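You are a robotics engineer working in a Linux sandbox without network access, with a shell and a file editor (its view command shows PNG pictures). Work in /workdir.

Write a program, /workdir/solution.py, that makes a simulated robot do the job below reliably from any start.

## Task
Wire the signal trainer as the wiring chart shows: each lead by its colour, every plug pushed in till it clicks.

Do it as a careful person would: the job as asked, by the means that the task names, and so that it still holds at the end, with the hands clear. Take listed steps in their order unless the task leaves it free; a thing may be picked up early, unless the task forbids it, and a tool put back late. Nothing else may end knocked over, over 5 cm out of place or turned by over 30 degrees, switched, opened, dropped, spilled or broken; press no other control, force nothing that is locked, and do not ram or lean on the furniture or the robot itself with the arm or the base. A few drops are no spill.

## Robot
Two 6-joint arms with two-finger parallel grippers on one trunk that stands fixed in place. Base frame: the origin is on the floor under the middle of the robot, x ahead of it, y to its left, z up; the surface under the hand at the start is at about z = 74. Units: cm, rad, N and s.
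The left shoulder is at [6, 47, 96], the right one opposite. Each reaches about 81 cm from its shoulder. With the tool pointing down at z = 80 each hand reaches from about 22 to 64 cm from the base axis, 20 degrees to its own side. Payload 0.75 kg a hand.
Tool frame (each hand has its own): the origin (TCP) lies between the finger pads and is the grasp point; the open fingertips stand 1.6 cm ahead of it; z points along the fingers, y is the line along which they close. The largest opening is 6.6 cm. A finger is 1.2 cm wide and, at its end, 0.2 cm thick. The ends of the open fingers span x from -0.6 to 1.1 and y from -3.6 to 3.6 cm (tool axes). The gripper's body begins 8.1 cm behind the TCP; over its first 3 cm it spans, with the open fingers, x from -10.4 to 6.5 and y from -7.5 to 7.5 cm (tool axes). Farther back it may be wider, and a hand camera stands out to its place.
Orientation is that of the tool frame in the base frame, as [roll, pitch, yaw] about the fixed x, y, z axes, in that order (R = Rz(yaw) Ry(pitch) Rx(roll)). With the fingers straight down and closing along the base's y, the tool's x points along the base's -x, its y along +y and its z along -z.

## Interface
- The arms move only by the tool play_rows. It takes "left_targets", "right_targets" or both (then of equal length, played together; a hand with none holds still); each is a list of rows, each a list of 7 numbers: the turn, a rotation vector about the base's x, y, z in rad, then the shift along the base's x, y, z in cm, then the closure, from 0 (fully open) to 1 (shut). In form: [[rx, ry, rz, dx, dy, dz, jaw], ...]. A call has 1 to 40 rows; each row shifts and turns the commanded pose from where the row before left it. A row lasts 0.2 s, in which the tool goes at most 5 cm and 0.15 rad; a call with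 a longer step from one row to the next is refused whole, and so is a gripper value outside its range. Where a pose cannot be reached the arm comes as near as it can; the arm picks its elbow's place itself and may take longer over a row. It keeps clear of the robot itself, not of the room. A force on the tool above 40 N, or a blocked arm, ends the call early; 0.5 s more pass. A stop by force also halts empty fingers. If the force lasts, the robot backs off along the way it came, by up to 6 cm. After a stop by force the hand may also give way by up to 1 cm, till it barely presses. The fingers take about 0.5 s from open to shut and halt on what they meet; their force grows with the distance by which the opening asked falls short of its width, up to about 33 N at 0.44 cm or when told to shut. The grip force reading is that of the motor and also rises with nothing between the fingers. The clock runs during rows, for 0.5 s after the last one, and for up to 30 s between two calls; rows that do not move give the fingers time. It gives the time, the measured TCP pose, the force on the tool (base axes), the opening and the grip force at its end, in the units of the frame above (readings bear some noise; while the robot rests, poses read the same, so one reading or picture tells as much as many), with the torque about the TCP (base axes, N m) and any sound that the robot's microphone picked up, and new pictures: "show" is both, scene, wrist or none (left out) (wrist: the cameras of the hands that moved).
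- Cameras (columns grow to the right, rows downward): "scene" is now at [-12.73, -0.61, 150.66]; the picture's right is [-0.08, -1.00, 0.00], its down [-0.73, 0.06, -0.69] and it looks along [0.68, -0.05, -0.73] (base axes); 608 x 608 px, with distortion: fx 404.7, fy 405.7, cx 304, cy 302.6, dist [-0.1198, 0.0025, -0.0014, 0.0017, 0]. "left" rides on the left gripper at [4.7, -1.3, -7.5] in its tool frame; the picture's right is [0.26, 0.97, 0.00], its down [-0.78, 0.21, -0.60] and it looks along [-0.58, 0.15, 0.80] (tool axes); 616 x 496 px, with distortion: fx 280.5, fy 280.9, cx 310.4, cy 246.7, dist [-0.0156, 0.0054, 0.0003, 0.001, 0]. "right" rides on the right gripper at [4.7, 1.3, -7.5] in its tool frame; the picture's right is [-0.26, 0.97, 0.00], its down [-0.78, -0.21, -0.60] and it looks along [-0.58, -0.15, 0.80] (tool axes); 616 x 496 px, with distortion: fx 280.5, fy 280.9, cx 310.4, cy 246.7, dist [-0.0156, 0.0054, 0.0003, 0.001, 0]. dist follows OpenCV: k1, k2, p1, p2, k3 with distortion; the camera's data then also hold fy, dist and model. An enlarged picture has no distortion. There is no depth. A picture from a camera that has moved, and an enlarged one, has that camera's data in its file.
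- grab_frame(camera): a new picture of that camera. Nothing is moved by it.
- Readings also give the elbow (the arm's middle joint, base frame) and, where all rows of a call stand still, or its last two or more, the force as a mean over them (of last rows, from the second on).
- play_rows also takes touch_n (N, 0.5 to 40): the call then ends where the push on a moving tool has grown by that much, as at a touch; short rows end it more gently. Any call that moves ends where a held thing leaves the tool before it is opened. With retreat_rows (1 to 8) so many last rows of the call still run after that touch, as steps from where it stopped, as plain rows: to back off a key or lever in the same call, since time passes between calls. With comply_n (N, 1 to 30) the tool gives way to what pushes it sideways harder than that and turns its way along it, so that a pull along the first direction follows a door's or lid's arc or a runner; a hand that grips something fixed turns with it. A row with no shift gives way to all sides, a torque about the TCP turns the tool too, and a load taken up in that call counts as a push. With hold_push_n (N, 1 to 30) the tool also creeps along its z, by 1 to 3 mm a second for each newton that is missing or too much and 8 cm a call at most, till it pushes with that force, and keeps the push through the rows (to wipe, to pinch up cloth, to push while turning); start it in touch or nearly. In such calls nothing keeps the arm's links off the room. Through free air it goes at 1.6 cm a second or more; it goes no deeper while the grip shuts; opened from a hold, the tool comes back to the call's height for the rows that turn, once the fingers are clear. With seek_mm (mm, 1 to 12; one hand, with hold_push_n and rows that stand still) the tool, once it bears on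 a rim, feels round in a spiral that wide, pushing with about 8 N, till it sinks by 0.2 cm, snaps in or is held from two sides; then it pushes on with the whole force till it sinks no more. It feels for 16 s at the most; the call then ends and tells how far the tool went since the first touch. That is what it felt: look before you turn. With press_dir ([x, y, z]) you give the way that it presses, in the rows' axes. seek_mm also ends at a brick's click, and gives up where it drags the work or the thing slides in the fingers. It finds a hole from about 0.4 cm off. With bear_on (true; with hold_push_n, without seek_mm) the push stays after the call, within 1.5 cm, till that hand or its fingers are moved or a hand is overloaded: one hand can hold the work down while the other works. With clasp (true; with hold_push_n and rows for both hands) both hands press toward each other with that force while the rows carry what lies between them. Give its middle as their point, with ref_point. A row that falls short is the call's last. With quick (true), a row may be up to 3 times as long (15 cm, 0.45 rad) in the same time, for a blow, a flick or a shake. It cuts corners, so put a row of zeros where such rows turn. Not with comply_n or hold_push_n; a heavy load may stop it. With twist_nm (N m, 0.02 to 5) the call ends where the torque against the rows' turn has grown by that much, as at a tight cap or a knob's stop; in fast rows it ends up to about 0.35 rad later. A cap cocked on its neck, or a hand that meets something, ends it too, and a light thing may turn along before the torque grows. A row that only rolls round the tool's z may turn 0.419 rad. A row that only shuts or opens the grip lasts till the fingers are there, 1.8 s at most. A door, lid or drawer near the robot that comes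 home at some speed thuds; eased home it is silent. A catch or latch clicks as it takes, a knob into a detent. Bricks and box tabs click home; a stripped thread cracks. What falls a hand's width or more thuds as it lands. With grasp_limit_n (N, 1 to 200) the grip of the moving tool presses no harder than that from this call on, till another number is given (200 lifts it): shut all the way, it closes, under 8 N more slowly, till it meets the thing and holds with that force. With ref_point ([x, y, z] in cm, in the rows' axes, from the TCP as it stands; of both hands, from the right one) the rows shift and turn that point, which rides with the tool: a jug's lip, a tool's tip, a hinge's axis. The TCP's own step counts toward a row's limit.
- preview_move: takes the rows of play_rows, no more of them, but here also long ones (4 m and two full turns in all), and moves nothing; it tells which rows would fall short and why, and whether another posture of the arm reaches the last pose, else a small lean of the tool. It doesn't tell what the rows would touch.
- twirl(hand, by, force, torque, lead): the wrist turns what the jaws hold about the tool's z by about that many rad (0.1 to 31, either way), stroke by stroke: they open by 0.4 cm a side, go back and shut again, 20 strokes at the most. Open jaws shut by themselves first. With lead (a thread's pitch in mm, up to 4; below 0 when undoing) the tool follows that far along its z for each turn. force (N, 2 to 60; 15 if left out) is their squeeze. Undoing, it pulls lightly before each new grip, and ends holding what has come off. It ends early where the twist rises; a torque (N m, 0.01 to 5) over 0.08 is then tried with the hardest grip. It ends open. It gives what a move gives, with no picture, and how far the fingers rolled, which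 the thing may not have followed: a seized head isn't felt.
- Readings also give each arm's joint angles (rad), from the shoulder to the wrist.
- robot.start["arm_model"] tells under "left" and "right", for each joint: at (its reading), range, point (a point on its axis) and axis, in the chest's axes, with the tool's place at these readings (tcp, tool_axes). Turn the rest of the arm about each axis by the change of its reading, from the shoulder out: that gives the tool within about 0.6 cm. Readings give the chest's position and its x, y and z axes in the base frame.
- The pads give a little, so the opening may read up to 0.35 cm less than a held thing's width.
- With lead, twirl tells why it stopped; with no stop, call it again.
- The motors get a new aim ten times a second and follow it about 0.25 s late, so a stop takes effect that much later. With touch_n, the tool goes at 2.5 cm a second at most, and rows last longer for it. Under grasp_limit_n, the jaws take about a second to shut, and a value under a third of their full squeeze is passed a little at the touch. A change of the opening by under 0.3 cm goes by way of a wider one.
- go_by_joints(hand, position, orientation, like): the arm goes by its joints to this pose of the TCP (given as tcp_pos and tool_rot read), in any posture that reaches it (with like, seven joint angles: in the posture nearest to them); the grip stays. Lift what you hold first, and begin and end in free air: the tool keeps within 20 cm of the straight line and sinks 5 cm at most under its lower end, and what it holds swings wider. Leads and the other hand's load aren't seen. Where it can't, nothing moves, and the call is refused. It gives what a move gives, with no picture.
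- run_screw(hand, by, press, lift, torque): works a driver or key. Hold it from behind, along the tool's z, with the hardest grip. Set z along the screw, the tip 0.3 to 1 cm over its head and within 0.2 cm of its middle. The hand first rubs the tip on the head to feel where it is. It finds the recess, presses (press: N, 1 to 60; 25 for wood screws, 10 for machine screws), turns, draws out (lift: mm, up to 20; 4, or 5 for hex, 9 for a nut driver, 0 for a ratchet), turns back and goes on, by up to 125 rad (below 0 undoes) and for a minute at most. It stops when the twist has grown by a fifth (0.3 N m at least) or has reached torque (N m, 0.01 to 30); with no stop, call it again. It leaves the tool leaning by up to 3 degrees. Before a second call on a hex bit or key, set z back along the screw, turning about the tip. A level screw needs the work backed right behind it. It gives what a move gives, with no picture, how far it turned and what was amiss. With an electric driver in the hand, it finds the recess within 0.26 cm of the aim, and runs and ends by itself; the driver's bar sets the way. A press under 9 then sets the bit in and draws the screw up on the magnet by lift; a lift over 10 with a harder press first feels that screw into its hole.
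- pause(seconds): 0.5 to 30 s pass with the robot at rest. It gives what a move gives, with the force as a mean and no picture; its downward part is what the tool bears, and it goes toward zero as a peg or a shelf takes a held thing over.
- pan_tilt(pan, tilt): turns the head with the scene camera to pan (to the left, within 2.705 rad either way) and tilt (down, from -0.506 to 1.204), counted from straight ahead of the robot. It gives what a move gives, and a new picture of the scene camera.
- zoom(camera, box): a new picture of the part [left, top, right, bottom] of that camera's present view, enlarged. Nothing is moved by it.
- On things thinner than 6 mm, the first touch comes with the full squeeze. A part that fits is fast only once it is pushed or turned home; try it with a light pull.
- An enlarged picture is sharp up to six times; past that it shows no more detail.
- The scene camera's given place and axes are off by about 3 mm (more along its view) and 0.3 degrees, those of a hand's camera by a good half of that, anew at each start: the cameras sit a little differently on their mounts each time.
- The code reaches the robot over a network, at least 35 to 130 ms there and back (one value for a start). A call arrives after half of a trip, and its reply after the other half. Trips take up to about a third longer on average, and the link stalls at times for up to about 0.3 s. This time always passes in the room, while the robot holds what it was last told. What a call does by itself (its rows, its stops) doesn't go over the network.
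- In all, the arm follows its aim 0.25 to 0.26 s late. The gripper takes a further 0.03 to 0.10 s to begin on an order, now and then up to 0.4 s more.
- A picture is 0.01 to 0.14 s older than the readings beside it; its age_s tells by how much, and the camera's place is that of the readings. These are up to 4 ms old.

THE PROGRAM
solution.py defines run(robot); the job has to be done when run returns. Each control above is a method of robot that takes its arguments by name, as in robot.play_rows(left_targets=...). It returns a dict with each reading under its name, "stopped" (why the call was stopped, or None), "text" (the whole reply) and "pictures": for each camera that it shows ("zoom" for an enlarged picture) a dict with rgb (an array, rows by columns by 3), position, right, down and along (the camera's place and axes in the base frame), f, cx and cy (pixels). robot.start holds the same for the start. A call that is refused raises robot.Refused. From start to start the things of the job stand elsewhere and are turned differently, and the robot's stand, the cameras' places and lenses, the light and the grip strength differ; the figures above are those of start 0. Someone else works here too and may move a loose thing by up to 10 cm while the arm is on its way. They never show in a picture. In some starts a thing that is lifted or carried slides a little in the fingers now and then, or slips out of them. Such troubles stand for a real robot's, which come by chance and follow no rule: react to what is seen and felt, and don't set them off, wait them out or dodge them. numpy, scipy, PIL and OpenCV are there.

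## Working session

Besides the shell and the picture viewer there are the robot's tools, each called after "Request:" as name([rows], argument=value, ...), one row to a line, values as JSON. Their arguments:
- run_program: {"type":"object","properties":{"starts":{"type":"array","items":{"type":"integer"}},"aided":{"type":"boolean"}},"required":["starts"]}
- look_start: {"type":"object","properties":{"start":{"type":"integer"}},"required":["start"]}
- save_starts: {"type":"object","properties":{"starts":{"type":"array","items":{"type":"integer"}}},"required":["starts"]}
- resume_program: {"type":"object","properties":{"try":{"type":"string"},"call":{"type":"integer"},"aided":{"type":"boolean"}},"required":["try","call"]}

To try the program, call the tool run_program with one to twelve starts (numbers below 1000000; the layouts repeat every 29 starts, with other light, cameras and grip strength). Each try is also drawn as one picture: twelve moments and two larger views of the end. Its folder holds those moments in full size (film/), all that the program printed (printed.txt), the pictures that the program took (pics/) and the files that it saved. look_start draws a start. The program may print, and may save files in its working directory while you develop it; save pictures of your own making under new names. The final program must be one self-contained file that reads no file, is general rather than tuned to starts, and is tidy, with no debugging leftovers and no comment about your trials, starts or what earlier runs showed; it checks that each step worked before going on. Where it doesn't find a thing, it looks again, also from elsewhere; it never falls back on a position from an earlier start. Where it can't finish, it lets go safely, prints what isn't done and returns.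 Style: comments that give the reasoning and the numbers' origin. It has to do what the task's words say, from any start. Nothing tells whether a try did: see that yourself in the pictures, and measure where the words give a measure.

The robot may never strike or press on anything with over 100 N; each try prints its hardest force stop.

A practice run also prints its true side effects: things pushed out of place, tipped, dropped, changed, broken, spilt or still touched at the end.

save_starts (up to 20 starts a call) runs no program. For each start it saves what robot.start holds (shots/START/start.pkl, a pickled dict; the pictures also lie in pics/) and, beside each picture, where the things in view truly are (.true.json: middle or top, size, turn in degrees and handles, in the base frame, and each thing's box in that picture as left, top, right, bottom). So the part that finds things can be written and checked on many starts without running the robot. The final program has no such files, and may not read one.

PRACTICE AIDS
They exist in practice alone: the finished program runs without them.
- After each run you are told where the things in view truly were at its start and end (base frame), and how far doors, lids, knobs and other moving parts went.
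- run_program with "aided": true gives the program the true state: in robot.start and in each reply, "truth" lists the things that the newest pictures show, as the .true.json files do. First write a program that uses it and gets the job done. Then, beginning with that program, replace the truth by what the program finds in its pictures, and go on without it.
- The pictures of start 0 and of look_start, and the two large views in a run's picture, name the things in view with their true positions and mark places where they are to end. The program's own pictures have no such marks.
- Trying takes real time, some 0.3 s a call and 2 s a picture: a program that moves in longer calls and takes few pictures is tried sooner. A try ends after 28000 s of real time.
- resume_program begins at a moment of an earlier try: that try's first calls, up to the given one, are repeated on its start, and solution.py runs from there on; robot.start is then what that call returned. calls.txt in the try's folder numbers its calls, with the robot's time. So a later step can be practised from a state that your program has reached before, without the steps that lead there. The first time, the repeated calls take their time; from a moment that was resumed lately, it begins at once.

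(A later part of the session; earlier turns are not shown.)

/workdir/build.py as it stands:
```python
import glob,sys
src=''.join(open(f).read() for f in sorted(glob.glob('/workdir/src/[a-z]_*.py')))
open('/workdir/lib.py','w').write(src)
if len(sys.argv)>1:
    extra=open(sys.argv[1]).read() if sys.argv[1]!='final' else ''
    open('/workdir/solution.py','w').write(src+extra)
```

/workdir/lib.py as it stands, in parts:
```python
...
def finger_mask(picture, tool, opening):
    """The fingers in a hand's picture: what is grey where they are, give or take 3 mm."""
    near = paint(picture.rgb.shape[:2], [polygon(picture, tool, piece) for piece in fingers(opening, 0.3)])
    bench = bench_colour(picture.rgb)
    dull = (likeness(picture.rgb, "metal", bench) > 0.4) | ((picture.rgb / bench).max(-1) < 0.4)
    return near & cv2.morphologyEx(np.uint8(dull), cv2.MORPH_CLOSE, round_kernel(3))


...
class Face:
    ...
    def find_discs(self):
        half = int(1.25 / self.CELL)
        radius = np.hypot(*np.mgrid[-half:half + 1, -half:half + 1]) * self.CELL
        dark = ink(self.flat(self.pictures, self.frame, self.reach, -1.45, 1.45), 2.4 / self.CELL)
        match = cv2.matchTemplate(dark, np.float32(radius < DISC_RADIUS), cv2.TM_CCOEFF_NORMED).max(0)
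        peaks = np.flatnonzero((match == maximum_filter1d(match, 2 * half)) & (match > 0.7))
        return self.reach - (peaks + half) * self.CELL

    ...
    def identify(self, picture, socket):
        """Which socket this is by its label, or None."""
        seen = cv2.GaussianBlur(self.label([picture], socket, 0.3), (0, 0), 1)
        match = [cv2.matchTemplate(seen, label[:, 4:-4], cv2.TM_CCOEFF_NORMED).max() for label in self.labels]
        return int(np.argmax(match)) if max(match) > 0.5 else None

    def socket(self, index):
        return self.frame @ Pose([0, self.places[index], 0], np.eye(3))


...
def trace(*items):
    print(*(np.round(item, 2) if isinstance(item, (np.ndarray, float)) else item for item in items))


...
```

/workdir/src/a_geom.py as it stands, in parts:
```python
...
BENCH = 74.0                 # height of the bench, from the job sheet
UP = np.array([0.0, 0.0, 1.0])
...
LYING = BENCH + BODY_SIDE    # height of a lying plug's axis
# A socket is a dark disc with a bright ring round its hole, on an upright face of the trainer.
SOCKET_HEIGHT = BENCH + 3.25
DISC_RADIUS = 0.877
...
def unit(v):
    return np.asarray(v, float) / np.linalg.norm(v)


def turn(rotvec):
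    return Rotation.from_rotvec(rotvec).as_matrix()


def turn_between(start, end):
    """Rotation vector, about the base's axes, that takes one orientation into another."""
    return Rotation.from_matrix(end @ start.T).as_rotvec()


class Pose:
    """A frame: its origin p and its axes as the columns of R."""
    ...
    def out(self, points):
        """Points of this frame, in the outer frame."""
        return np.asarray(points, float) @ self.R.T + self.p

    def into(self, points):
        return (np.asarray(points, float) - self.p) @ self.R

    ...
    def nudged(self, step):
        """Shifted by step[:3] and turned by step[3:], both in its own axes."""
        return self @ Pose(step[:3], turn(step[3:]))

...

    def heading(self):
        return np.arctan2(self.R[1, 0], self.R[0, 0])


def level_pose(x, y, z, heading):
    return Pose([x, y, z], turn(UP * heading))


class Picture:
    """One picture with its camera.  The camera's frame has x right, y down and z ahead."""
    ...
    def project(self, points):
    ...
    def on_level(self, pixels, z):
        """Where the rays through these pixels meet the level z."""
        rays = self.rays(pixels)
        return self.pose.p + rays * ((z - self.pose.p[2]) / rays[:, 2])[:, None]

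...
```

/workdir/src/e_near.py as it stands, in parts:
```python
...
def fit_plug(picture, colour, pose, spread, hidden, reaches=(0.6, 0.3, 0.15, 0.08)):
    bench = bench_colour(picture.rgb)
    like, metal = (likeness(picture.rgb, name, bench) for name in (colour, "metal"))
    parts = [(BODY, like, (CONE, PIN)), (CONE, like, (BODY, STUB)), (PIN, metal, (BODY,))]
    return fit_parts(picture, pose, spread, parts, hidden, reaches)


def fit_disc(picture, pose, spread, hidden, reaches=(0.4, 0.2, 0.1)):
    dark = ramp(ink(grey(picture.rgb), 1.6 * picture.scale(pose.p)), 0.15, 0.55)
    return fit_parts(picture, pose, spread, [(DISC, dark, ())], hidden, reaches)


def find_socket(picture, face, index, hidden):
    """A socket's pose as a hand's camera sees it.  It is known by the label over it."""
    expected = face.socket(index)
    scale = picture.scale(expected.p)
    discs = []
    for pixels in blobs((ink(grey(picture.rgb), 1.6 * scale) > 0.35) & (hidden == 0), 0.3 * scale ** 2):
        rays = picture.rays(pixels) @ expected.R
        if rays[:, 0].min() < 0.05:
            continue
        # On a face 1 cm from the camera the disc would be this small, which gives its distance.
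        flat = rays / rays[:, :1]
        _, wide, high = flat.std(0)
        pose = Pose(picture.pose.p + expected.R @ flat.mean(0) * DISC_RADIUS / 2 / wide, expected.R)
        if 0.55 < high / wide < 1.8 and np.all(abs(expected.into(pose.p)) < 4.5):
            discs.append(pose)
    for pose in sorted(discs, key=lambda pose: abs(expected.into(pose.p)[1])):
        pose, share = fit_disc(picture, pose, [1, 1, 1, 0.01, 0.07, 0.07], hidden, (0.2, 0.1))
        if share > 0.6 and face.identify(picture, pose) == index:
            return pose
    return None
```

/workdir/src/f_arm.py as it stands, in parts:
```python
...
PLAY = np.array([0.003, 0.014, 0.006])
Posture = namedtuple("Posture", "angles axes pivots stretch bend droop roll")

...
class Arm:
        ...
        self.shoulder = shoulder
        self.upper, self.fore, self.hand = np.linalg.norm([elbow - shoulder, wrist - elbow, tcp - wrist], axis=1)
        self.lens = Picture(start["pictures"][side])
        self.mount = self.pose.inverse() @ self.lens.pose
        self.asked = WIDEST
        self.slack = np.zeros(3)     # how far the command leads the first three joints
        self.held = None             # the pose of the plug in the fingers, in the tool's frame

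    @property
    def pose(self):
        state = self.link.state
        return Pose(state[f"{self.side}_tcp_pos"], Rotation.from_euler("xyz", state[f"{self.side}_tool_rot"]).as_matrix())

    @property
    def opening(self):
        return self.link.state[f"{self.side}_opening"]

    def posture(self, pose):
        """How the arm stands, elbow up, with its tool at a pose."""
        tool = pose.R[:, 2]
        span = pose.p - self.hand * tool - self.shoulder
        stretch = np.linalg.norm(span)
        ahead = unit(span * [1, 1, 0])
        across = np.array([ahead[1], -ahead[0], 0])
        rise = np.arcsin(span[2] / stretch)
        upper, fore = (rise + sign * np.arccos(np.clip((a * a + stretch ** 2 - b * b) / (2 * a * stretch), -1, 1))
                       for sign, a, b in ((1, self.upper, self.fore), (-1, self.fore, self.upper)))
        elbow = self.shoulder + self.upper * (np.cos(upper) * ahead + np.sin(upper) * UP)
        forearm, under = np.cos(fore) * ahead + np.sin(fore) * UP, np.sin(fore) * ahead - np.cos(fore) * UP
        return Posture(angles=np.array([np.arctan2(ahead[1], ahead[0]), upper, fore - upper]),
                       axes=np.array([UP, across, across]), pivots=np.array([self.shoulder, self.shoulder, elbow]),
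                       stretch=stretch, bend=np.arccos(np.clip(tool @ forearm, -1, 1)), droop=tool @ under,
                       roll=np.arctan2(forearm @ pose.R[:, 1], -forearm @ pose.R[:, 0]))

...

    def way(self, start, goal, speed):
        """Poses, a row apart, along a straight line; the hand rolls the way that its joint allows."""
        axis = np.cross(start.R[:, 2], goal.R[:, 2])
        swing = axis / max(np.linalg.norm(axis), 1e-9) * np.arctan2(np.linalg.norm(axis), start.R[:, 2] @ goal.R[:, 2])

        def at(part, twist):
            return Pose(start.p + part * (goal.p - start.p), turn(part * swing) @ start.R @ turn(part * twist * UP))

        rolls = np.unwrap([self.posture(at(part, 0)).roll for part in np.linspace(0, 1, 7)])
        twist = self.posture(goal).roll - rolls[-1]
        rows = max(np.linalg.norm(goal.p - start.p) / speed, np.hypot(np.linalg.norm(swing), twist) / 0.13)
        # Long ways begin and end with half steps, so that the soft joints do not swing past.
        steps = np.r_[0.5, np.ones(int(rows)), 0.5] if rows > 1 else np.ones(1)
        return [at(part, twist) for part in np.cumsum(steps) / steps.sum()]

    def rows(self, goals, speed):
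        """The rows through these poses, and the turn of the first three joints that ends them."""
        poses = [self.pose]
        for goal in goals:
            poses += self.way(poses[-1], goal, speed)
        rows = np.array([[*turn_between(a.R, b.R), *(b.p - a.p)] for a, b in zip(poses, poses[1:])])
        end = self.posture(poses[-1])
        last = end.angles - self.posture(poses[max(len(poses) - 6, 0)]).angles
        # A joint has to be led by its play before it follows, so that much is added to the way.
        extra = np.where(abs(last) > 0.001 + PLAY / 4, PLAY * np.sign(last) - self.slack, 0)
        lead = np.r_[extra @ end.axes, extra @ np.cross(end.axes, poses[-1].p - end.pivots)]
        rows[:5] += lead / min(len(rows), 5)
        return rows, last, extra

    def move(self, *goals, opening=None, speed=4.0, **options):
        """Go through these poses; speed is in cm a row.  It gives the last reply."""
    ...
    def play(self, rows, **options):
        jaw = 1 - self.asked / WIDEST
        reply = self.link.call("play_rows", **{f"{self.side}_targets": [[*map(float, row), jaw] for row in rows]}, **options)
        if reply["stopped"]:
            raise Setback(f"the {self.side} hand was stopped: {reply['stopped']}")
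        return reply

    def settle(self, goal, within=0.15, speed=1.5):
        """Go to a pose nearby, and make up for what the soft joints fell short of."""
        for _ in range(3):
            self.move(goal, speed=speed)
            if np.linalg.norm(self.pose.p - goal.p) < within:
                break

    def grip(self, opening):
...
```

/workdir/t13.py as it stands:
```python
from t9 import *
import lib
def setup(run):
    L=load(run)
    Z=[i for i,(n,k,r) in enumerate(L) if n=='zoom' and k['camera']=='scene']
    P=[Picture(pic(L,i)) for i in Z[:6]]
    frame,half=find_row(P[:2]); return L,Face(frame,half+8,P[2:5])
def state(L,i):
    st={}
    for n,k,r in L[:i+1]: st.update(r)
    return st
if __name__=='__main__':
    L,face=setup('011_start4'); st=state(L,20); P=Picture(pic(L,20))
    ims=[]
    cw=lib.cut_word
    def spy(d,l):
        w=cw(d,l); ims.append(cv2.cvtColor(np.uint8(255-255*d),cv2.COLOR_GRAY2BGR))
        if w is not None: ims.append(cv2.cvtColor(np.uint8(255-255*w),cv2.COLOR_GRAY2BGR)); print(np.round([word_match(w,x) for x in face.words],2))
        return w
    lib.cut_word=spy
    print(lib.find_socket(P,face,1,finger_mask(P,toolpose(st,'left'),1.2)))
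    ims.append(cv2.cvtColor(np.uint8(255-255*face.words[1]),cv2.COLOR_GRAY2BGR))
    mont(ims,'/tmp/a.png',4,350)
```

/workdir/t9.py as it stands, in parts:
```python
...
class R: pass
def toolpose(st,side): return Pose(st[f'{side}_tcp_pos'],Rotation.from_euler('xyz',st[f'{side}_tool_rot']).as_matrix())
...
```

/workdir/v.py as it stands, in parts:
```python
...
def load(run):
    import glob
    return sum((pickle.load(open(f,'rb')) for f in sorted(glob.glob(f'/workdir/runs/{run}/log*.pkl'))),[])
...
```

View /tmp/a.png

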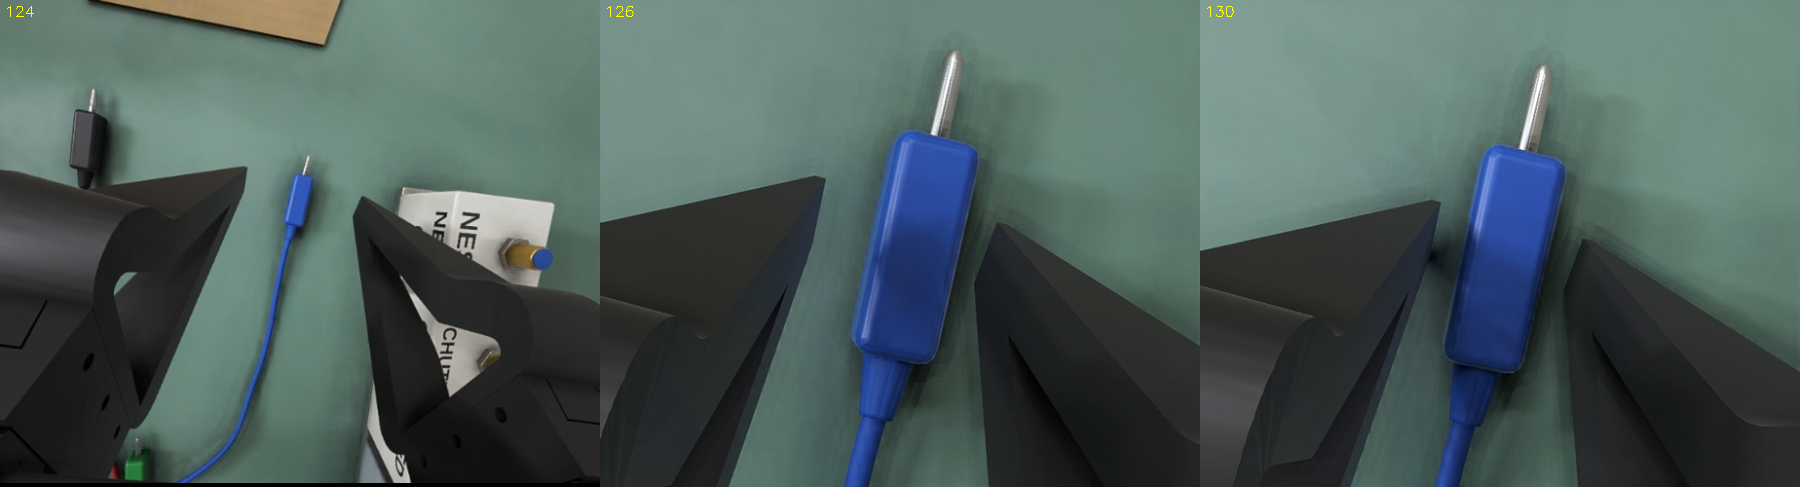

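```bash
cd /workdir && cp -r src src_012 && python3 - <<'E'
import re
def sub(f,a,b,n=1):
    s=open(f).read(); assert s.count(a)>=1,(f,a); open(f,'w').write(s.replace(a,b) if n==0 else s.replace(a,b,n))
sub('src/a_geom.py','SOCKET_HEIGHT = BENCH + 3.25','SOCKET_HEIGHT = BENCH + 3.6')
sub('src/a_geom.py','''    def heading(self):
        return np.arctan2(self.R[1, 0], self.R[0, 0])
''','''    def unrolled(self, side):
        """Rolled about its x till its y comes as near to this side as it can."""
        x = self.R[:, 0]
        z = unit(np.cross(x, side))
        return Pose(self.p, np.column_stack([x, np.cross(z, x), z]))

    def upright(self):
        return self.unrolled(np.cross(UP, self.R[:, 0]))
''')
sub('src/a_geom.py','''def level_pose(''','''def rows_through(poses):
    return np.array([[*turn_between(a.R, b.R), *(b.p - a.p)] for a, b in zip(poses, poses[1:])])


def level_pose(''')

# arm
sub('src/f_arm.py','''Posture = namedtuple("Posture", "angles axes pivots stretch bend droop roll")''',
'''# Torque for each rad that the command leads waist, shoulder, elbow, forearm and wrist, in N cm,
# from how the force reading grows when the hand is held back.
STIFFNESS = (5500, 26000, 22000, 2000, 9000)
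Posture = namedtuple("Posture", "angles axes pivots forearm stretch bend droop roll")''')
sub('src/f_arm.py','''                       stretch=stretch, bend''','''                       forearm=forearm, stretch=stretch, bend''')
sub('src/f_arm.py','''        rows = np.array([[*turn_between(a.R, b.R), *(b.p - a.p)] for a, b in zip(poses, poses[1:])])
''','''        rows = rows_through(poses)
''')
sub('src/f_arm.py','''    def posture(self, pose):''','''    @property
    def force(self):
        return np.array(self.link.state[f"{self.side}_ft_force"])

    def posture(self, pose):''')
sub('src/f_arm.py','''    def way(self, start, goal, speed):''','''    def leading(self, pose, force, point):
        """Where the command has to be for the tool, held at a pose, to put a force on a point.

        The waist is far softer than the rest.  A command that simply lay ahead of the tool would
        push along the line from the shoulder instead, and jam a pin in its hole."""
        posture, wrist = self.posture(pose), pose.p - self.hand * pose.R[:, 2]
        axes = [*posture.axes, posture.forearm, unit(np.cross(posture.forearm, pose.R[:, 2]))]
        for axis, pivot, stiffness in reversed(list(zip(axes, [*posture.pivots, wrist, wrist], STIFFNESS))):
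            lead = turn(axis * (np.cross(point - pivot, force) @ axis) / stiffness)
            pose = Pose(pivot + lead @ (pose.p - pivot), lead @ pose.R)
        return pose

    def way(self, start, goal, speed):''')
sub('src/f_arm.py','''    def settle(self, goal, within=0.15, speed=1.5):
        """Go to a pose nearby, and make up for what the soft joints fell short of."""
        for _ in range(3):
            self.move(goal, speed=speed)
            if np.linalg.norm(self.pose.p - goal.p) < within:
                break
''','''    def lower(self, goals):
        """Go down through these poses until the fingers meet something, then take the weight off them.

        Going down through free air the upward force reads under 6 N; it grows by 16 N a cm."""
        for goal in goals:
            self.move(goal, speed=0.6)
            trace("  lower", goal.p - self.pose.p, self.force)
            if self.force[2] > 10:
                self.play([[0, 0, 0, *(UP * (self.force[2] - 4) / 16)]])
                break
''')

# near
sub('src/e_near.py','''def find_socket(picture, face, index, hidden):
    """A socket's pose as a hand's camera sees it.  It is known by the label over it."""
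    expected = face.socket(index)
    scale''','''def find_discs(picture, expected, within, hidden):
    """The poses of the sockets in a hand's picture that are so near to one that is expected."""
    scale''')
sub('src/e_near.py','''np.all(abs(expected.into(pose.p)) < 4.5)''','''np.all(abs(expected.into(pose.p)) < within)''')
sub('src/e_near.py','''        if share > 0.6 and face.identify(picture, pose) == index:
            return pose
    return None
''','''        if share > 0.6:
            yield pose
''')
sub('src/e_near.py','''def fit_disc(''','''def fit_rolled_plug(picture, colour, pose, spread, hidden):
    """The same for a plug that a twisted lead may have rolled onto an edge, where it looks wider."""
    fits = [fit_plug(picture, colour, pose, spread, hidden)]
    if fits[0][1] < 0.9:
        for roll in (-0.5, 0.5):
            fitted, share = fit_plug(picture, colour, pose.nudged([0, 0, 0, roll, 0, 0]), [*spread[:3], 0.2, *spread[4:]], hidden)
            fits.append((fitted, share - 0.04))
    return max(fits, key=lambda fit: fit[1])


def fit_disc(''')
E
cat > t22.py <<'E'
from t13 import *
import re,time
# lying fits: flat against rolled, with the true height of the plug
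for s in (16,2,1):
    run=f'012_start{s}'; L=load(run); tr=open(f'runs/{run}/trace.txt').read().splitlines()
    st={}; idx=0
    for j,l in enumerate(tr):
        if 'PLAN' in l: colour=l.split()[3]; side='left' if ' left ' in l else 'right'
        if 'hover fit' in l and 'refit' in tr[j+1]:
            v=[np.array(x.split(),float) for x in re.findall(r'\[([^\]]*)\]',l)[1:3]]
            i=int(re.match(r'\[(\d+)',tr[j+1]).group(1)); st=state(L,i); P=Picture(pic(L,i))
            pose=Pose(v[0],Rotation.from_euler('xyz',v[1],degrees=True).as_matrix())
            hid=finger_mask(P,toolpose(st,side),st[side+'_opening'])
            T=min((t for t in st['truth'] if t['name']==colour+' plug'),key=lambda t:np.linalg.norm(np.array(t['centre'])-pose.p))
            sp=[0.4,0.4,0.7,0.04,0.04,0.1]; out=[]
            for roll,w in ((0,0.04),(-0.5,0.2),(0.5,0.2)):
                f,sh=fit_plug(P,colour,pose.nudged([0,0,0,roll,0,0]),[*sp[:3],w,*sp[4:]],hid)
                a=np.degrees(Rotation.from_matrix(f.R).as_euler('xyz'))
                out.append(f'{sh:.2f} roll{a[0]:5.0f} dz{f.p[2]-T["centre"][2]:5.2f}')
            print(s,i,colour[:3],side[0],T['foot_top_z'],T['tilt'],' | '.join(out))
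E
python3 build.py && python3 t22.py
```

```text
16 15 blu r [74.0, 75.3] 90 0.93 roll    1 dz-0.31 | 0.93 roll  -37 dz-0.33 | 0.93 roll   52 dz-0.29
16 28 blu r [74.0, 75.3] 90 0.90 roll    1 dz-0.33 | 0.93 roll  -39 dz-0.37 | 0.92 roll   50 dz-0.34
16 41 gre r [74.0, 75.3] 90 0.89 roll    0 dz-0.72 | 0.92 roll  -39 dz-0.67 | 0.93 roll   50 dz-0.62
16 55 blu r [74.0, 75.3] 90 0.93 roll   -0 dz-0.39 | 0.92 roll   -0 dz-0.40 | 0.90 roll   33 dz-0.34
16 108 gre r [74.0, 75.3] 90 0.88 roll    0 dz-0.67 | 0.91 roll  -40 dz-0.61 | 0.90 roll   49 dz-0.57
16 122 blu l [74.0, 75.3] 90 0.91 roll    1 dz-0.53 | 0.83 roll  -33 dz-0.43 | 0.90 roll    1 dz-0.54
16 143 blu l [73.9, 76.2] 84 0.59 roll    1 dz 1.78 | 0.91 roll  -34 dz-0.33 | 0.87 roll   23 dz-0.29
16 157 blu l [73.9, 76.2] 85 0.78 roll    9 dz-0.13 | 1.00 roll  -42 dz-0.34 | 1.00 roll   47 dz-0.35
16 171 bla r [74.0, 75.3] 90 0.83 roll    4 dz-0.31 | 0.66 roll   -0 dz-0.26 | 0.68 roll   -0 dz-0.25
16 185 red r [74.0, 75.3] 90 0.87 roll   -2 dz-0.05 | 0.87 roll   -2 dz-0.07 | 0.87 roll   14 dz 0.01
16 253 red r [73.9, 75.6] 86 0.69 roll    2 dz-0.57 | 0.68 roll  -10 dz-0.50 | 0.68 roll    3 dz-0.58
16 320 gre r [74.0, 75.3] 90 0.82 roll    1 dz-0.67 | 0.81 roll    0 dz-0.69 | 0.86 roll   33 dz-0.61
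16 339 blu l [73.9, 76.1] 94 0.54 roll    1 dz 0.21 | 0.75 roll  -33 dz-0.85 | 0.72 roll   22 dz-0.81
16 360 gre r [74.0, 75.3] 90 0.94 roll    3 dz-0.17 | 0.70 roll  -17 dz-0.12 | 0.89 roll    5 dz-0.25
16 375 gre r [73.7, 76.5] 79 0.62 roll   -2 dz 1.38 | 0.80 roll  -20 dz-0.40 | 0.71 roll   26 dz-0.12
16 396 red l [74.0, 75.3] 90 0.83 roll    1 dz-0.25 | 0.87 roll  -30 dz-0.03 | 0.82 roll    2 dz-0.28
16 417 red r [74.0, 75.3] 90 0.87 roll    1 dz-0.71 | 0.87 roll    1 dz-0.71 | 0.86 roll   31 dz-0.72
16 437 red l [74.0, 75.3] 90 0.91 roll    2 dz-0.30 | 0.93 roll  -15 dz-0.26 | 0.91 roll    2 dz-0.31
16 458 red l [74.0, 75.3] 90 0.91 roll    1 dz-0.36 | 0.93 roll  -16 dz-0.37 | 0.91 roll    1 dz-0.37
16 510 bla r [74.0, 75.5] 92 0.91 roll   -0 dz-0.29 | 0.91 roll   -3 dz-0.31 | 0.89 roll    0 dz-0.33
16 530 gre r [73.5, 77.1] 69 0.59 roll    8 dz-0.51 | 0.70 roll  -21 dz-0.81 | 0.78 roll   14 dz-0.81
16 583 yel r [74.0, 75.3] 90 0.94 roll   -0 dz 0.14 | 0.87 roll  -12 dz-0.04 | 0.93 roll   -0 dz 0.13
16 634 red l [74.0, 75.3] 90 0.91 roll   -0 dz-0.33 | 0.84 roll  -34 dz-0.33 | 0.91 roll   -0 dz-0.33
16 675 red r [73.9, 75.5] 87 0.93 roll   -1 dz-0.50 | 0.93 roll   -2 dz-0.52 | 0.83 roll   12 dz-0.61
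16 696 red r [73.9, 75.7] 85 0.76 roll    1 dz-0.68 | 0.76 roll    1 dz-0.69 | 0.70 roll   31 dz-0.70
16 764 red r [74.0, 75.3] 90 0.86 roll    1 dz-0.80 | 0.86 roll    0 dz-0.81 | 0.85 roll   33 dz-0.82
2 29 gre r [74.0, 75.3] 90 0.91 roll   -1 dz-0.72 | 0.91 roll   -1 dz-0.73 | 0.79 roll   13 dz-0.78
2 60 blu r [74.0, 75.3] 90 0.97 roll    1 dz-0.74 | 0.90 roll  -39 dz-0.75 | 0.89 roll   51 dz-0.73
2 74 blu r [74.0, 75.3] 90 0.95 roll    1 dz-0.77 | 0.92 roll  -40 dz-0.80 | 0.90 roll   49 dz-0.78
2 126 blu l [74.0, 75.3] 90 0.91 roll    2 dz-1.01 | 0.85 roll  -16 dz-0.98 | 0.90 roll    2 dz-1.03
2 141 blu l [74.0, 75.3] 90 0.90 roll    2 dz-1.03 | 0.90 roll  -16 dz-1.10 | 0.89 roll    2 dz-1.05
2 154 blu l [74.0, 75.3] 90 0.96 roll    1 dz-0.99 | 0.88 roll  -35 dz-0.99 | 0.95 roll    1 dz-1.00
2 167 blu l [74.0, 75.3] 90 0.98 roll    1 dz-0.99 | 0.89 roll  -36 dz-1.03 | 0.97 roll    1 dz-1.01
2 180 blu l [74.0, 75.3] 90 0.95 roll    0 dz-0.98 | 0.90 roll  -53 dz-0.95 | 0.91 roll   36 dz-0.98
2 193 blu r [74.0, 75.8] 90 0.68 roll   -4 dz 0.12 | 0.74 roll  -51 dz-0.06 | 0.74 roll   38 dz-0.05
2 206 bla r [74.0, 75.3] 90 0.80 roll    4 dz-0.94 | 0.78 roll    4 dz-0.89 | 0.81 roll    3 dz-0.88
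2 220 red r [74.0, 75.3] 90 0.88 roll   -1 dz-0.71 | 0.88 roll   -1 dz-0.73 | 0.85 roll   12 dz-0.81
2 280 red l [73.9, 75.6] 86 0.93 roll   -0 dz-0.73 | 0.85 roll  -33 dz-0.80 | 0.93 roll    0 dz-0.73
2 294 red l [73.9, 75.6] 86 0.93 roll    0 dz-0.76 | 0.85 roll  -34 dz-0.84 | 0.93 roll    0 dz-0.78
2 308 blu l [74.0, 75.3] 90 0.93 roll   -0 dz-0.99 | 0.57 roll  -28 dz 0.63 | 0.87 roll   34 dz-1.00
2 321 bla r [74.0, 75.3] 90 0.61 roll    5 dz-1.04 | 0.60 roll   -3 dz-1.04 | 0.59 roll    7 dz-0.98
2 353 blu r [74.0, 75.8] 90 0.61 roll   -4 dz 1.28 | 0.83 roll  -28 dz-0.36 | 0.83 roll   33 dz-0.32
2 366 blu r [74.0, 75.8] 90 0.75 roll    2 dz-0.33 | 0.71 roll    1 dz-0.40 | 0.83 roll   30 dz-0.17
2 430 red l [74.0, 75.3] 90 0.89 roll   -0 dz-0.79 | 0.87 roll  -33 dz-0.85 | 0.88 roll   -0 dz-0.80
2 498 blu l [74.0, 75.3] 90 1.00 roll   -1 dz-1.00 | 1.00 roll   -1 dz-1.01 | 0.74 roll    9 dz-1.08
2 512 gre l [74.0, 75.3] 90 0.88 roll    1 dz-0.88 | 0.83 roll  -32 dz-0.87 | 0.88 roll    3 dz-0.97
2 569 red r [74.0, 75.3] 90 0.73 roll   -1 dz 0.30 | 0.74 roll   -1 dz 0.30 | 0.64 roll   15 dz 0.36
2 627 gre r [74.0, 75.8] 90 0.53 roll   -3 dz 1.42 | 0.72 roll  -25 dz-0.21 | 0.61 roll   29 dz-0.14
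2 640 gre r [74.0, 75.6] 90 0.67 roll   -6 dz 0.37 | 0.73 roll  -11 dz-0.19 | 0.61 roll   18 dz-0.14
2 704 blu r [74.0, 75.3] 90 0.92 roll   -1 dz-0.68 | 0.92 roll   -1 dz-0.69 | 0.88 roll   12 dz-0.73
2 770 red l [74.0, 75.3] 90 0.91 roll    1 dz-0.80 | 0.87 roll  -12 dz-0.78 | 0.91 roll    2 dz-0.81
2 822 gre r [74.0, 75.3] 89 0.59 roll    0 dz-0.50 | 0.61 roll  -12 dz-0.38 | 0.61 roll    1 dz-0.51
1 15 blu l [74.0, 75.3] 90 0.95 roll   -1 dz-0.19 | 0.88 roll  -50 dz-0.13 | 0.90 roll   39 dz-0.15
1 48 blu r [74.0, 75.3] 90 0.93 roll    1 dz-0.36 | 0.89 roll  -41 dz-0.37 | 0.89 roll   48 dz-0.31
1 115 gre l [74.0, 75.3] 90 0.89 roll    1 dz-0.20 | 0.84 roll  -10 dz-0.19 | 0.89 roll    1 dz-0.21
1 178 gre r [74.0, 75.4] 91 0.60 roll    2 dz-0.52 | 0.60 roll    2 dz-0.51 | 0.53 roll   20 dz-0.50
1 210 bla r [74.0, 75.3] 90 0.85 roll    0 dz-0.58 | 0.85 roll    0 dz-0.58 | 0.89 roll    2 dz-0.63
1 222 red l [74.0, 75.3] 90 0.92 roll    0 dz-0.04 | 0.84 roll  -12 dz 0.02 | 0.92 roll    1 dz-0.04
1 251 gre r [73.7, 76.4] 78 0.85 roll    9 dz-0.23 | 0.62 roll  -41 dz-0.33 | 0.88 roll   16 dz-0.46
1 267 blu r [74.0, 75.3] 90 0.96 roll    2 dz-0.42 | 0.96 roll    2 dz-0.42 | 0.87 roll   28 dz-0.38
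1 283 blu r [74.0, 75.3] 90 0.86 roll    2 dz-0.42 | 0.86 roll    2 dz-0.42 | 0.74 roll   29 dz-0.35
1 297 blu r [74.0, 75.3] 90 0.74 roll    3 dz-0.30 | 0.72 roll  -43 dz-0.32 | 0.74 roll   46 dz-0.30
1 355 gre r [73.6, 76.6] 72 0.67 roll    0 dz-0.39 | 0.72 roll  -12 dz-0.52 | 0.69 roll    1 dz-0.44
1 412 blu l [74.0, 75.3] 90 0.90 roll   -2 dz-0.15 | 0.82 roll  -30 dz-0.20 | 0.89 roll   -2 dz-0.15
1 472 gre r [73.7, 76.2] 77 0.76 roll    2 dz-0.36 | 0.77 roll  -15 dz-0.50 | 0.74 roll    3 dz-0.42
1 537 yel l [74.0, 75.3] 90 0.92 roll   -0 dz 0.03 | 0.92 roll   -1 dz 0.02 | 0.65 roll   12 dz-0.09
1 567 blu l [74.0, 75.3] 90 0.92 roll   -1 dz-0.08 | 0.77 roll  -14 dz-0.09 | 0.92 roll   -1 dz-0.08
1 628 bla r [74.0, 75.3] 90 0.67 roll    1 dz-0.61 | 0.69 roll    1 dz-0.61 | 0.73 roll    6 dz-0.66
1 642 gre r [73.7, 76.1] 79 0.75 roll    2 dz-0.31 | 0.74 roll  -12 dz-0.34 | 0.73 roll    3 dz-0.34
1 705 gre r [73.7, 76.2] 78 0.78 roll    1 dz-0.53 | 0.73 roll  -29 dz-0.41 | 0.76 roll    2 dz-0.63
1 767 blu l [74.0, 75.3] 90 0.96 roll   -1 dz-0.15 | 0.88 roll  -31 dz-0.18 | 0.96 roll   -1 dz-0.15
1 831 bla r [74.0, 75.3] 90 0.42 roll   -2 dz-1.34 | 0.36 roll   -3 dz-0.66 | 0.38 roll    2 dz-0.82
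1 843 bla r [74.0, 75.3] 90 0.55 roll    6 dz-1.36 | 0.58 roll    9 dz-0.92 | 0.66 roll    9 dz-0.59
1 853 blu r [74.0, 75.3] 90 0.78 roll    4 dz-0.30 | 0.78 roll    4 dz-0.30 | 0.66 roll   31 dz-0.36
1 874 red l [74.0, 75.3] 90 0.95 roll   -3 dz-0.01 | 0.97 roll   -3 dz-0.02 | 0.67 roll   13 dz 0.09
1 890 red l [74.0, 75.3] 90 0.93 roll   -0 dz-0.12 | 0.80 roll  -12 dz-0.17 | 0.93 roll   -0 dz-0.12
1 952 red l [74.0, 75.3] 90 0.94 roll   -1 dz-0.13 | 0.81 roll  -13 dz-0.18 | 0.94 roll   -1 dz-0.13
1 1009 gre r [73.7, 76.2] 78 0.68 roll    1 dz-0.50 | 0.63 roll  -29 dz-0.41 | 0.67 roll    3 dz-0.52
```

```bash
cd /workdir && cat > t22.py <<'E'
from t13 import *
import re,time,sys
for s in map(int,sys.argv[1:]):
    run=f'012_start{s}'; L=load(run); tr=open(f'runs/{run}/trace.txt').read().splitlines()
    for j,l in enumerate(tr):
        if 'PLAN' in l: colour=l.split()[3]; side='left' if ' left ' in l else 'right'
        if 'hover fit' in l and 'refit' in tr[j+1] and 'refit' in tr[j+2]:
            v=[np.array(x.split(),float) for x in re.findall(r'\[([^\]]*)\]',l)[1:3]]
            pose=Pose(v[0],Rotation.from_euler('xyz',v[1],degrees=True).as_matrix()); out=[]
            for q,sp in ((0,[1,1,1.5,0.05,0.1,0.2]),(1,[0.4,0.4,0.7,0.04,0.2,0.1]),(2,[0.2,0.2,0.4,0.04,0.2,0.05])):
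                i=int(re.match(r'\[(\d+)',tr[j+q]).group(1)); st=state(L,i); P=Picture(pic(L,i))
                hid=finger_mask(P,toolpose(st,side),st[side+'_opening'])
                if q==0:
                    T=min((t for t in st['truth'] if t['name']==colour+' plug'),key=lambda t:np.linalg.norm(np.array(t['centre'])-pose.p))
                    pose=level_pose(*P.on_level(P.project(pose.p)[None],LYING)[0],np.radians(v[1][2]))
                pose,sh=fit_rolled_plug(P,colour,pose,sp,hid)
                a=np.degrees(Rotation.from_matrix(pose.R).as_euler('xyz'))
                out.append(f'{sh:.2f} r{a[0]:4.0f} p{a[1]:5.1f} dz{pose.p[2]-T["centre"][2]:5.2f}')
            print(s,i,colour[:3],side[0],'h',round(T['foot_top_z'][1]-74,1),'tilt',abs(90-T['tilt']),' | '.join(out))
E
sed -i 's/share - 0.04/share - 0.06/' src/e_near.py; python3 build.py; (python3 t22.py 16 > /tmp/o1 & python3 t22.py 1 > /tmp/o2; wait); cat /tmp/o1 /tmp/o2
```

```text
16 18 blu r h 1.3 tilt 0 0.98 r   0 p -1.3 dz-0.76 | 0.93 r   1 p  1.5 dz-0.31 | 0.74 r -36 p  0.4 dz-0.24
16 31 blu r h 1.3 tilt 0 1.00 r   0 p -1.4 dz-0.75 | 0.90 r   1 p  1.1 dz-0.33 | 0.79 r   2 p  0.6 dz-0.30
16 44 gre r h 1.3 tilt 0 0.97 r   1 p -1.5 dz-1.25 | 0.89 r   0 p -2.0 dz-0.72 | 0.66 r   0 p -1.3 dz-0.72
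16 58 blu r h 1.3 tilt 0 0.98 r   0 p -0.9 dz-0.77 | 0.93 r  -0 p  0.8 dz-0.39 | 0.82 r   0 p  0.4 dz-0.33
16 111 gre r h 1.3 tilt 0 0.95 r   0 p -1.4 dz-0.98 | 0.88 r   1 p -1.9 dz-0.66 | 0.64 r   1 p -1.4 dz-0.68
16 125 blu l h 1.3 tilt 0 0.97 r   0 p  0.9 dz-0.78 | 0.91 r   1 p  0.4 dz-0.53 | 0.74 r   1 p  0.4 dz-0.46
16 146 blu l h 2.2 tilt 6 0.93 r  33 p  1.4 dz-0.55 | 0.95 r  33 p  2.9 dz-0.66 | 0.79 r  54 p  4.9 dz-0.45
16 160 blu l h 2.2 tilt 5 0.93 r   2 p -0.4 dz 0.19 | 0.94 r  47 p  4.9 dz-0.35 | 0.78 r  49 p  4.3 dz-0.31
16 174 bla r h 1.3 tilt 0 0.95 r   1 p  0.1 dz-0.43 | 0.84 r   4 p  0.0 dz-0.36 | 0.75 r   4 p -1.5 dz-0.43
16 188 red r h 1.3 tilt 0 0.92 r  -0 p -0.8 dz-0.08 | 0.87 r  -2 p -0.1 dz-0.05 | 0.74 r  -1 p -0.5 dz 0.02
16 256 red r h 1.6 tilt 4 1.00 r   0 p  2.1 dz-0.73 | 0.68 r   2 p  5.3 dz-0.56 | 0.76 r   1 p  6.1 dz-0.44
16 323 gre r h 1.3 tilt 0 0.98 r   1 p -1.8 dz-1.28 | 0.82 r   1 p -0.6 dz-0.67 | 0.62 r   0 p  0.3 dz-0.56
16 342 blu l h 2.1 tilt 4 0.83 r  32 p -1.1 dz-1.03 | 0.71 r  31 p -1.6 dz-0.95 | 0.78 r  29 p -2.3 dz-0.85
16 378 gre r h 2.5 tilt 11 0.88 r  28 p  1.5 dz-0.89 | 0.81 r  66 p 11.3 dz-0.60 | 0.82 r  67 p 11.0 dz-0.47
16 399 red l h 1.3 tilt 0 1.00 r  -0 p  0.7 dz-0.49 | 0.83 r   1 p -0.7 dz-0.23 | 0.59 r -33 p -2.1 dz-0.36
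16 420 red r h 1.3 tilt 0 1.00 r   1 p  0.1 dz-0.99 | 0.87 r   1 p  2.6 dz-0.67 | 0.83 r   3 p  2.7 dz-0.64
16 440 red l h 1.3 tilt 0 0.94 r   1 p  2.1 dz-0.42 | 0.91 r   2 p  0.8 dz-0.30 | 0.82 r  -1 p  0.8 dz-0.27
16 461 red l h 1.3 tilt 0 0.99 r  -0 p  0.2 dz-0.54 | 0.91 r   1 p  0.8 dz-0.35 | 0.92 r  -2 p  0.6 dz-0.32
16 513 bla r h 1.5 tilt 2 0.93 r  -2 p -0.0 dz-0.99 | 0.85 r  -3 p -1.9 dz-0.28 | 0.74 r  -2 p -1.5 dz-0.15
16 533 gre r h 3.1 tilt 21 0.84 r   2 p -0.1 dz-0.26 | 0.87 r  13 p 21.8 dz-0.65 | 0.81 r  10 p 22.0 dz-0.47
16 586 yel r h 1.3 tilt 0 1.00 r  -1 p -0.0 dz-0.30 | 0.94 r  -0 p  0.5 dz 0.14 | 0.88 r   1 p  0.3 dz 0.21
16 637 red l h 1.3 tilt 0 0.99 r  -0 p  1.6 dz-0.69 | 0.91 r  -0 p  0.8 dz-0.33 | 0.78 r  -1 p  0.3 dz-0.29
16 679 red r h 1.5 tilt 3 0.96 r  -0 p  0.3 dz-0.60 | 0.92 r  -1 p  5.0 dz-0.50 | 0.80 r   0 p  5.0 dz-0.43
16 700 red r h 1.7 tilt 5 0.98 r   1 p  1.7 dz-0.94 | 0.75 r   1 p  6.7 dz-0.66 | 0.80 r   1 p  6.2 dz-0.57
16 767 red r h 1.3 tilt 0 0.97 r   1 p  1.2 dz-1.03 | 0.87 r   1 p  1.6 dz-0.79 | 0.90 r   0 p  1.1 dz-0.72
1 18 blu l h 1.3 tilt 0 0.95 r  -0 p  0.3 dz-0.59 | 0.95 r  -1 p  1.4 dz-0.20 | 0.77 r  -2 p  1.2 dz-0.16
1 52 blu r h 1.3 tilt 0 1.00 r   0 p -0.4 dz-0.56 | 0.94 r   1 p  2.0 dz-0.36 | 0.72 r   5 p  1.3 dz-0.36
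1 118 gre l h 1.3 tilt 0 0.89 r   1 p  0.1 dz-0.83 | 0.90 r   1 p  1.2 dz-0.21 | 0.73 r  -3 p  0.4 dz-0.16
1 181 gre r h 1.4 tilt 1 0.96 r   1 p -1.3 dz-1.04 | 0.61 r   2 p -1.5 dz-0.53 | 0.72 r   2 p -1.1 dz-0.45
1 225 red l h 1.3 tilt 0 0.91 r  -0 p  0.8 dz-0.24 | 0.92 r   0 p  1.4 dz-0.03 | 0.60 r   0 p  1.1 dz 0.01
1 272 blu r h 1.3 tilt 0 0.97 r   1 p  0.4 dz-0.68 | 0.98 r   2 p  1.4 dz-0.41 | 0.80 r   3 p  1.0 dz-0.37
1 286 blu r h 1.3 tilt 0 0.99 r   1 p  0.1 dz-0.72 | 0.85 r   2 p  1.5 dz-0.41 | 0.84 r   2 p  0.9 dz-0.42
1 300 blu r h 1.3 tilt 0 1.00 r   1 p -1.0 dz-0.48 | 0.74 r   3 p  2.0 dz-0.29 | 0.81 r   7 p  1.2 dz-0.30
1 358 gre r h 2.6 tilt 18 0.91 r  -1 p  1.1 dz-0.74 | 0.83 r   1 p 15.7 dz-0.65 | 0.86 r   1 p 16.9 dz-0.51
1 415 blu l h 1.3 tilt 0 1.00 r  -1 p -0.5 dz-0.44 | 0.90 r  -2 p  1.3 dz-0.15 | 0.63 r  -4 p  1.1 dz-0.11
1 475 gre r h 2.2 tilt 13 0.93 r  -0 p  0.7 dz-0.45 | 0.87 r   3 p 10.6 dz-0.55 | 0.79 r   1 p 11.9 dz-0.43
1 540 yel l h 1.3 tilt 0 0.92 r   0 p  1.2 dz-0.24 | 0.92 r  -0 p  0.1 dz 0.03 | 0.80 r  -2 p  0.4 dz 0.14
1 570 blu l h 1.3 tilt 0 0.99 r  -1 p  1.0 dz-0.39 | 0.93 r  -1 p  1.6 dz-0.08 | 0.94 r  -5 p  0.4 dz-0.10
1 631 bla r h 1.3 tilt 0 0.97 r   1 p -0.5 dz-0.70 | 0.71 r   1 p -0.8 dz-0.63 | 0.83 r   3 p -0.4 dz-0.65
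1 645 gre r h 2.1 tilt 11 0.93 r  -0 p  1.0 dz-0.35 | 0.85 r   3 p 10.1 dz-0.42 | 0.85 r   3 p 10.8 dz-0.45
1 709 gre r h 2.2 tilt 12 0.96 r  -0 p  1.7 dz-0.64 | 0.78 r   1 p 11.0 dz-0.57 | 0.73 r   1 p  9.9 dz-0.50
1 770 blu l h 1.3 tilt 0 1.00 r  -1 p  0.0 dz-0.38 | 0.96 r  -1 p  0.7 dz-0.15 | 0.85 r  -2 p  0.5 dz-0.12
1 856 blu r h 1.3 tilt 0 0.93 r   1 p  0.3 dz-0.51 | 0.78 r   4 p  1.3 dz-0.30 | 0.64 r   6 p  1.3 dz-0.28
1 893 red l h 1.3 tilt 0 1.00 r  -1 p -0.6 dz-0.33 | 0.92 r  -1 p  1.0 dz-0.12 | 0.75 r  -1 p  0.4 dz-0.10
1 955 red l h 1.3 tilt 0 0.99 r  -1 p  0.2 dz-0.26 | 0.94 r  -1 p  0.8 dz-0.13 | 0.74 r  -1 p  0.4 dz-0.08
1 1012 gre r h 2.2 tilt 12 0.93 r   0 p  1.9 dz-0.67 | 0.74 r   2 p 10.6 dz-0.55 | 0.56 r   3 p 10.5 dz-0.54
```

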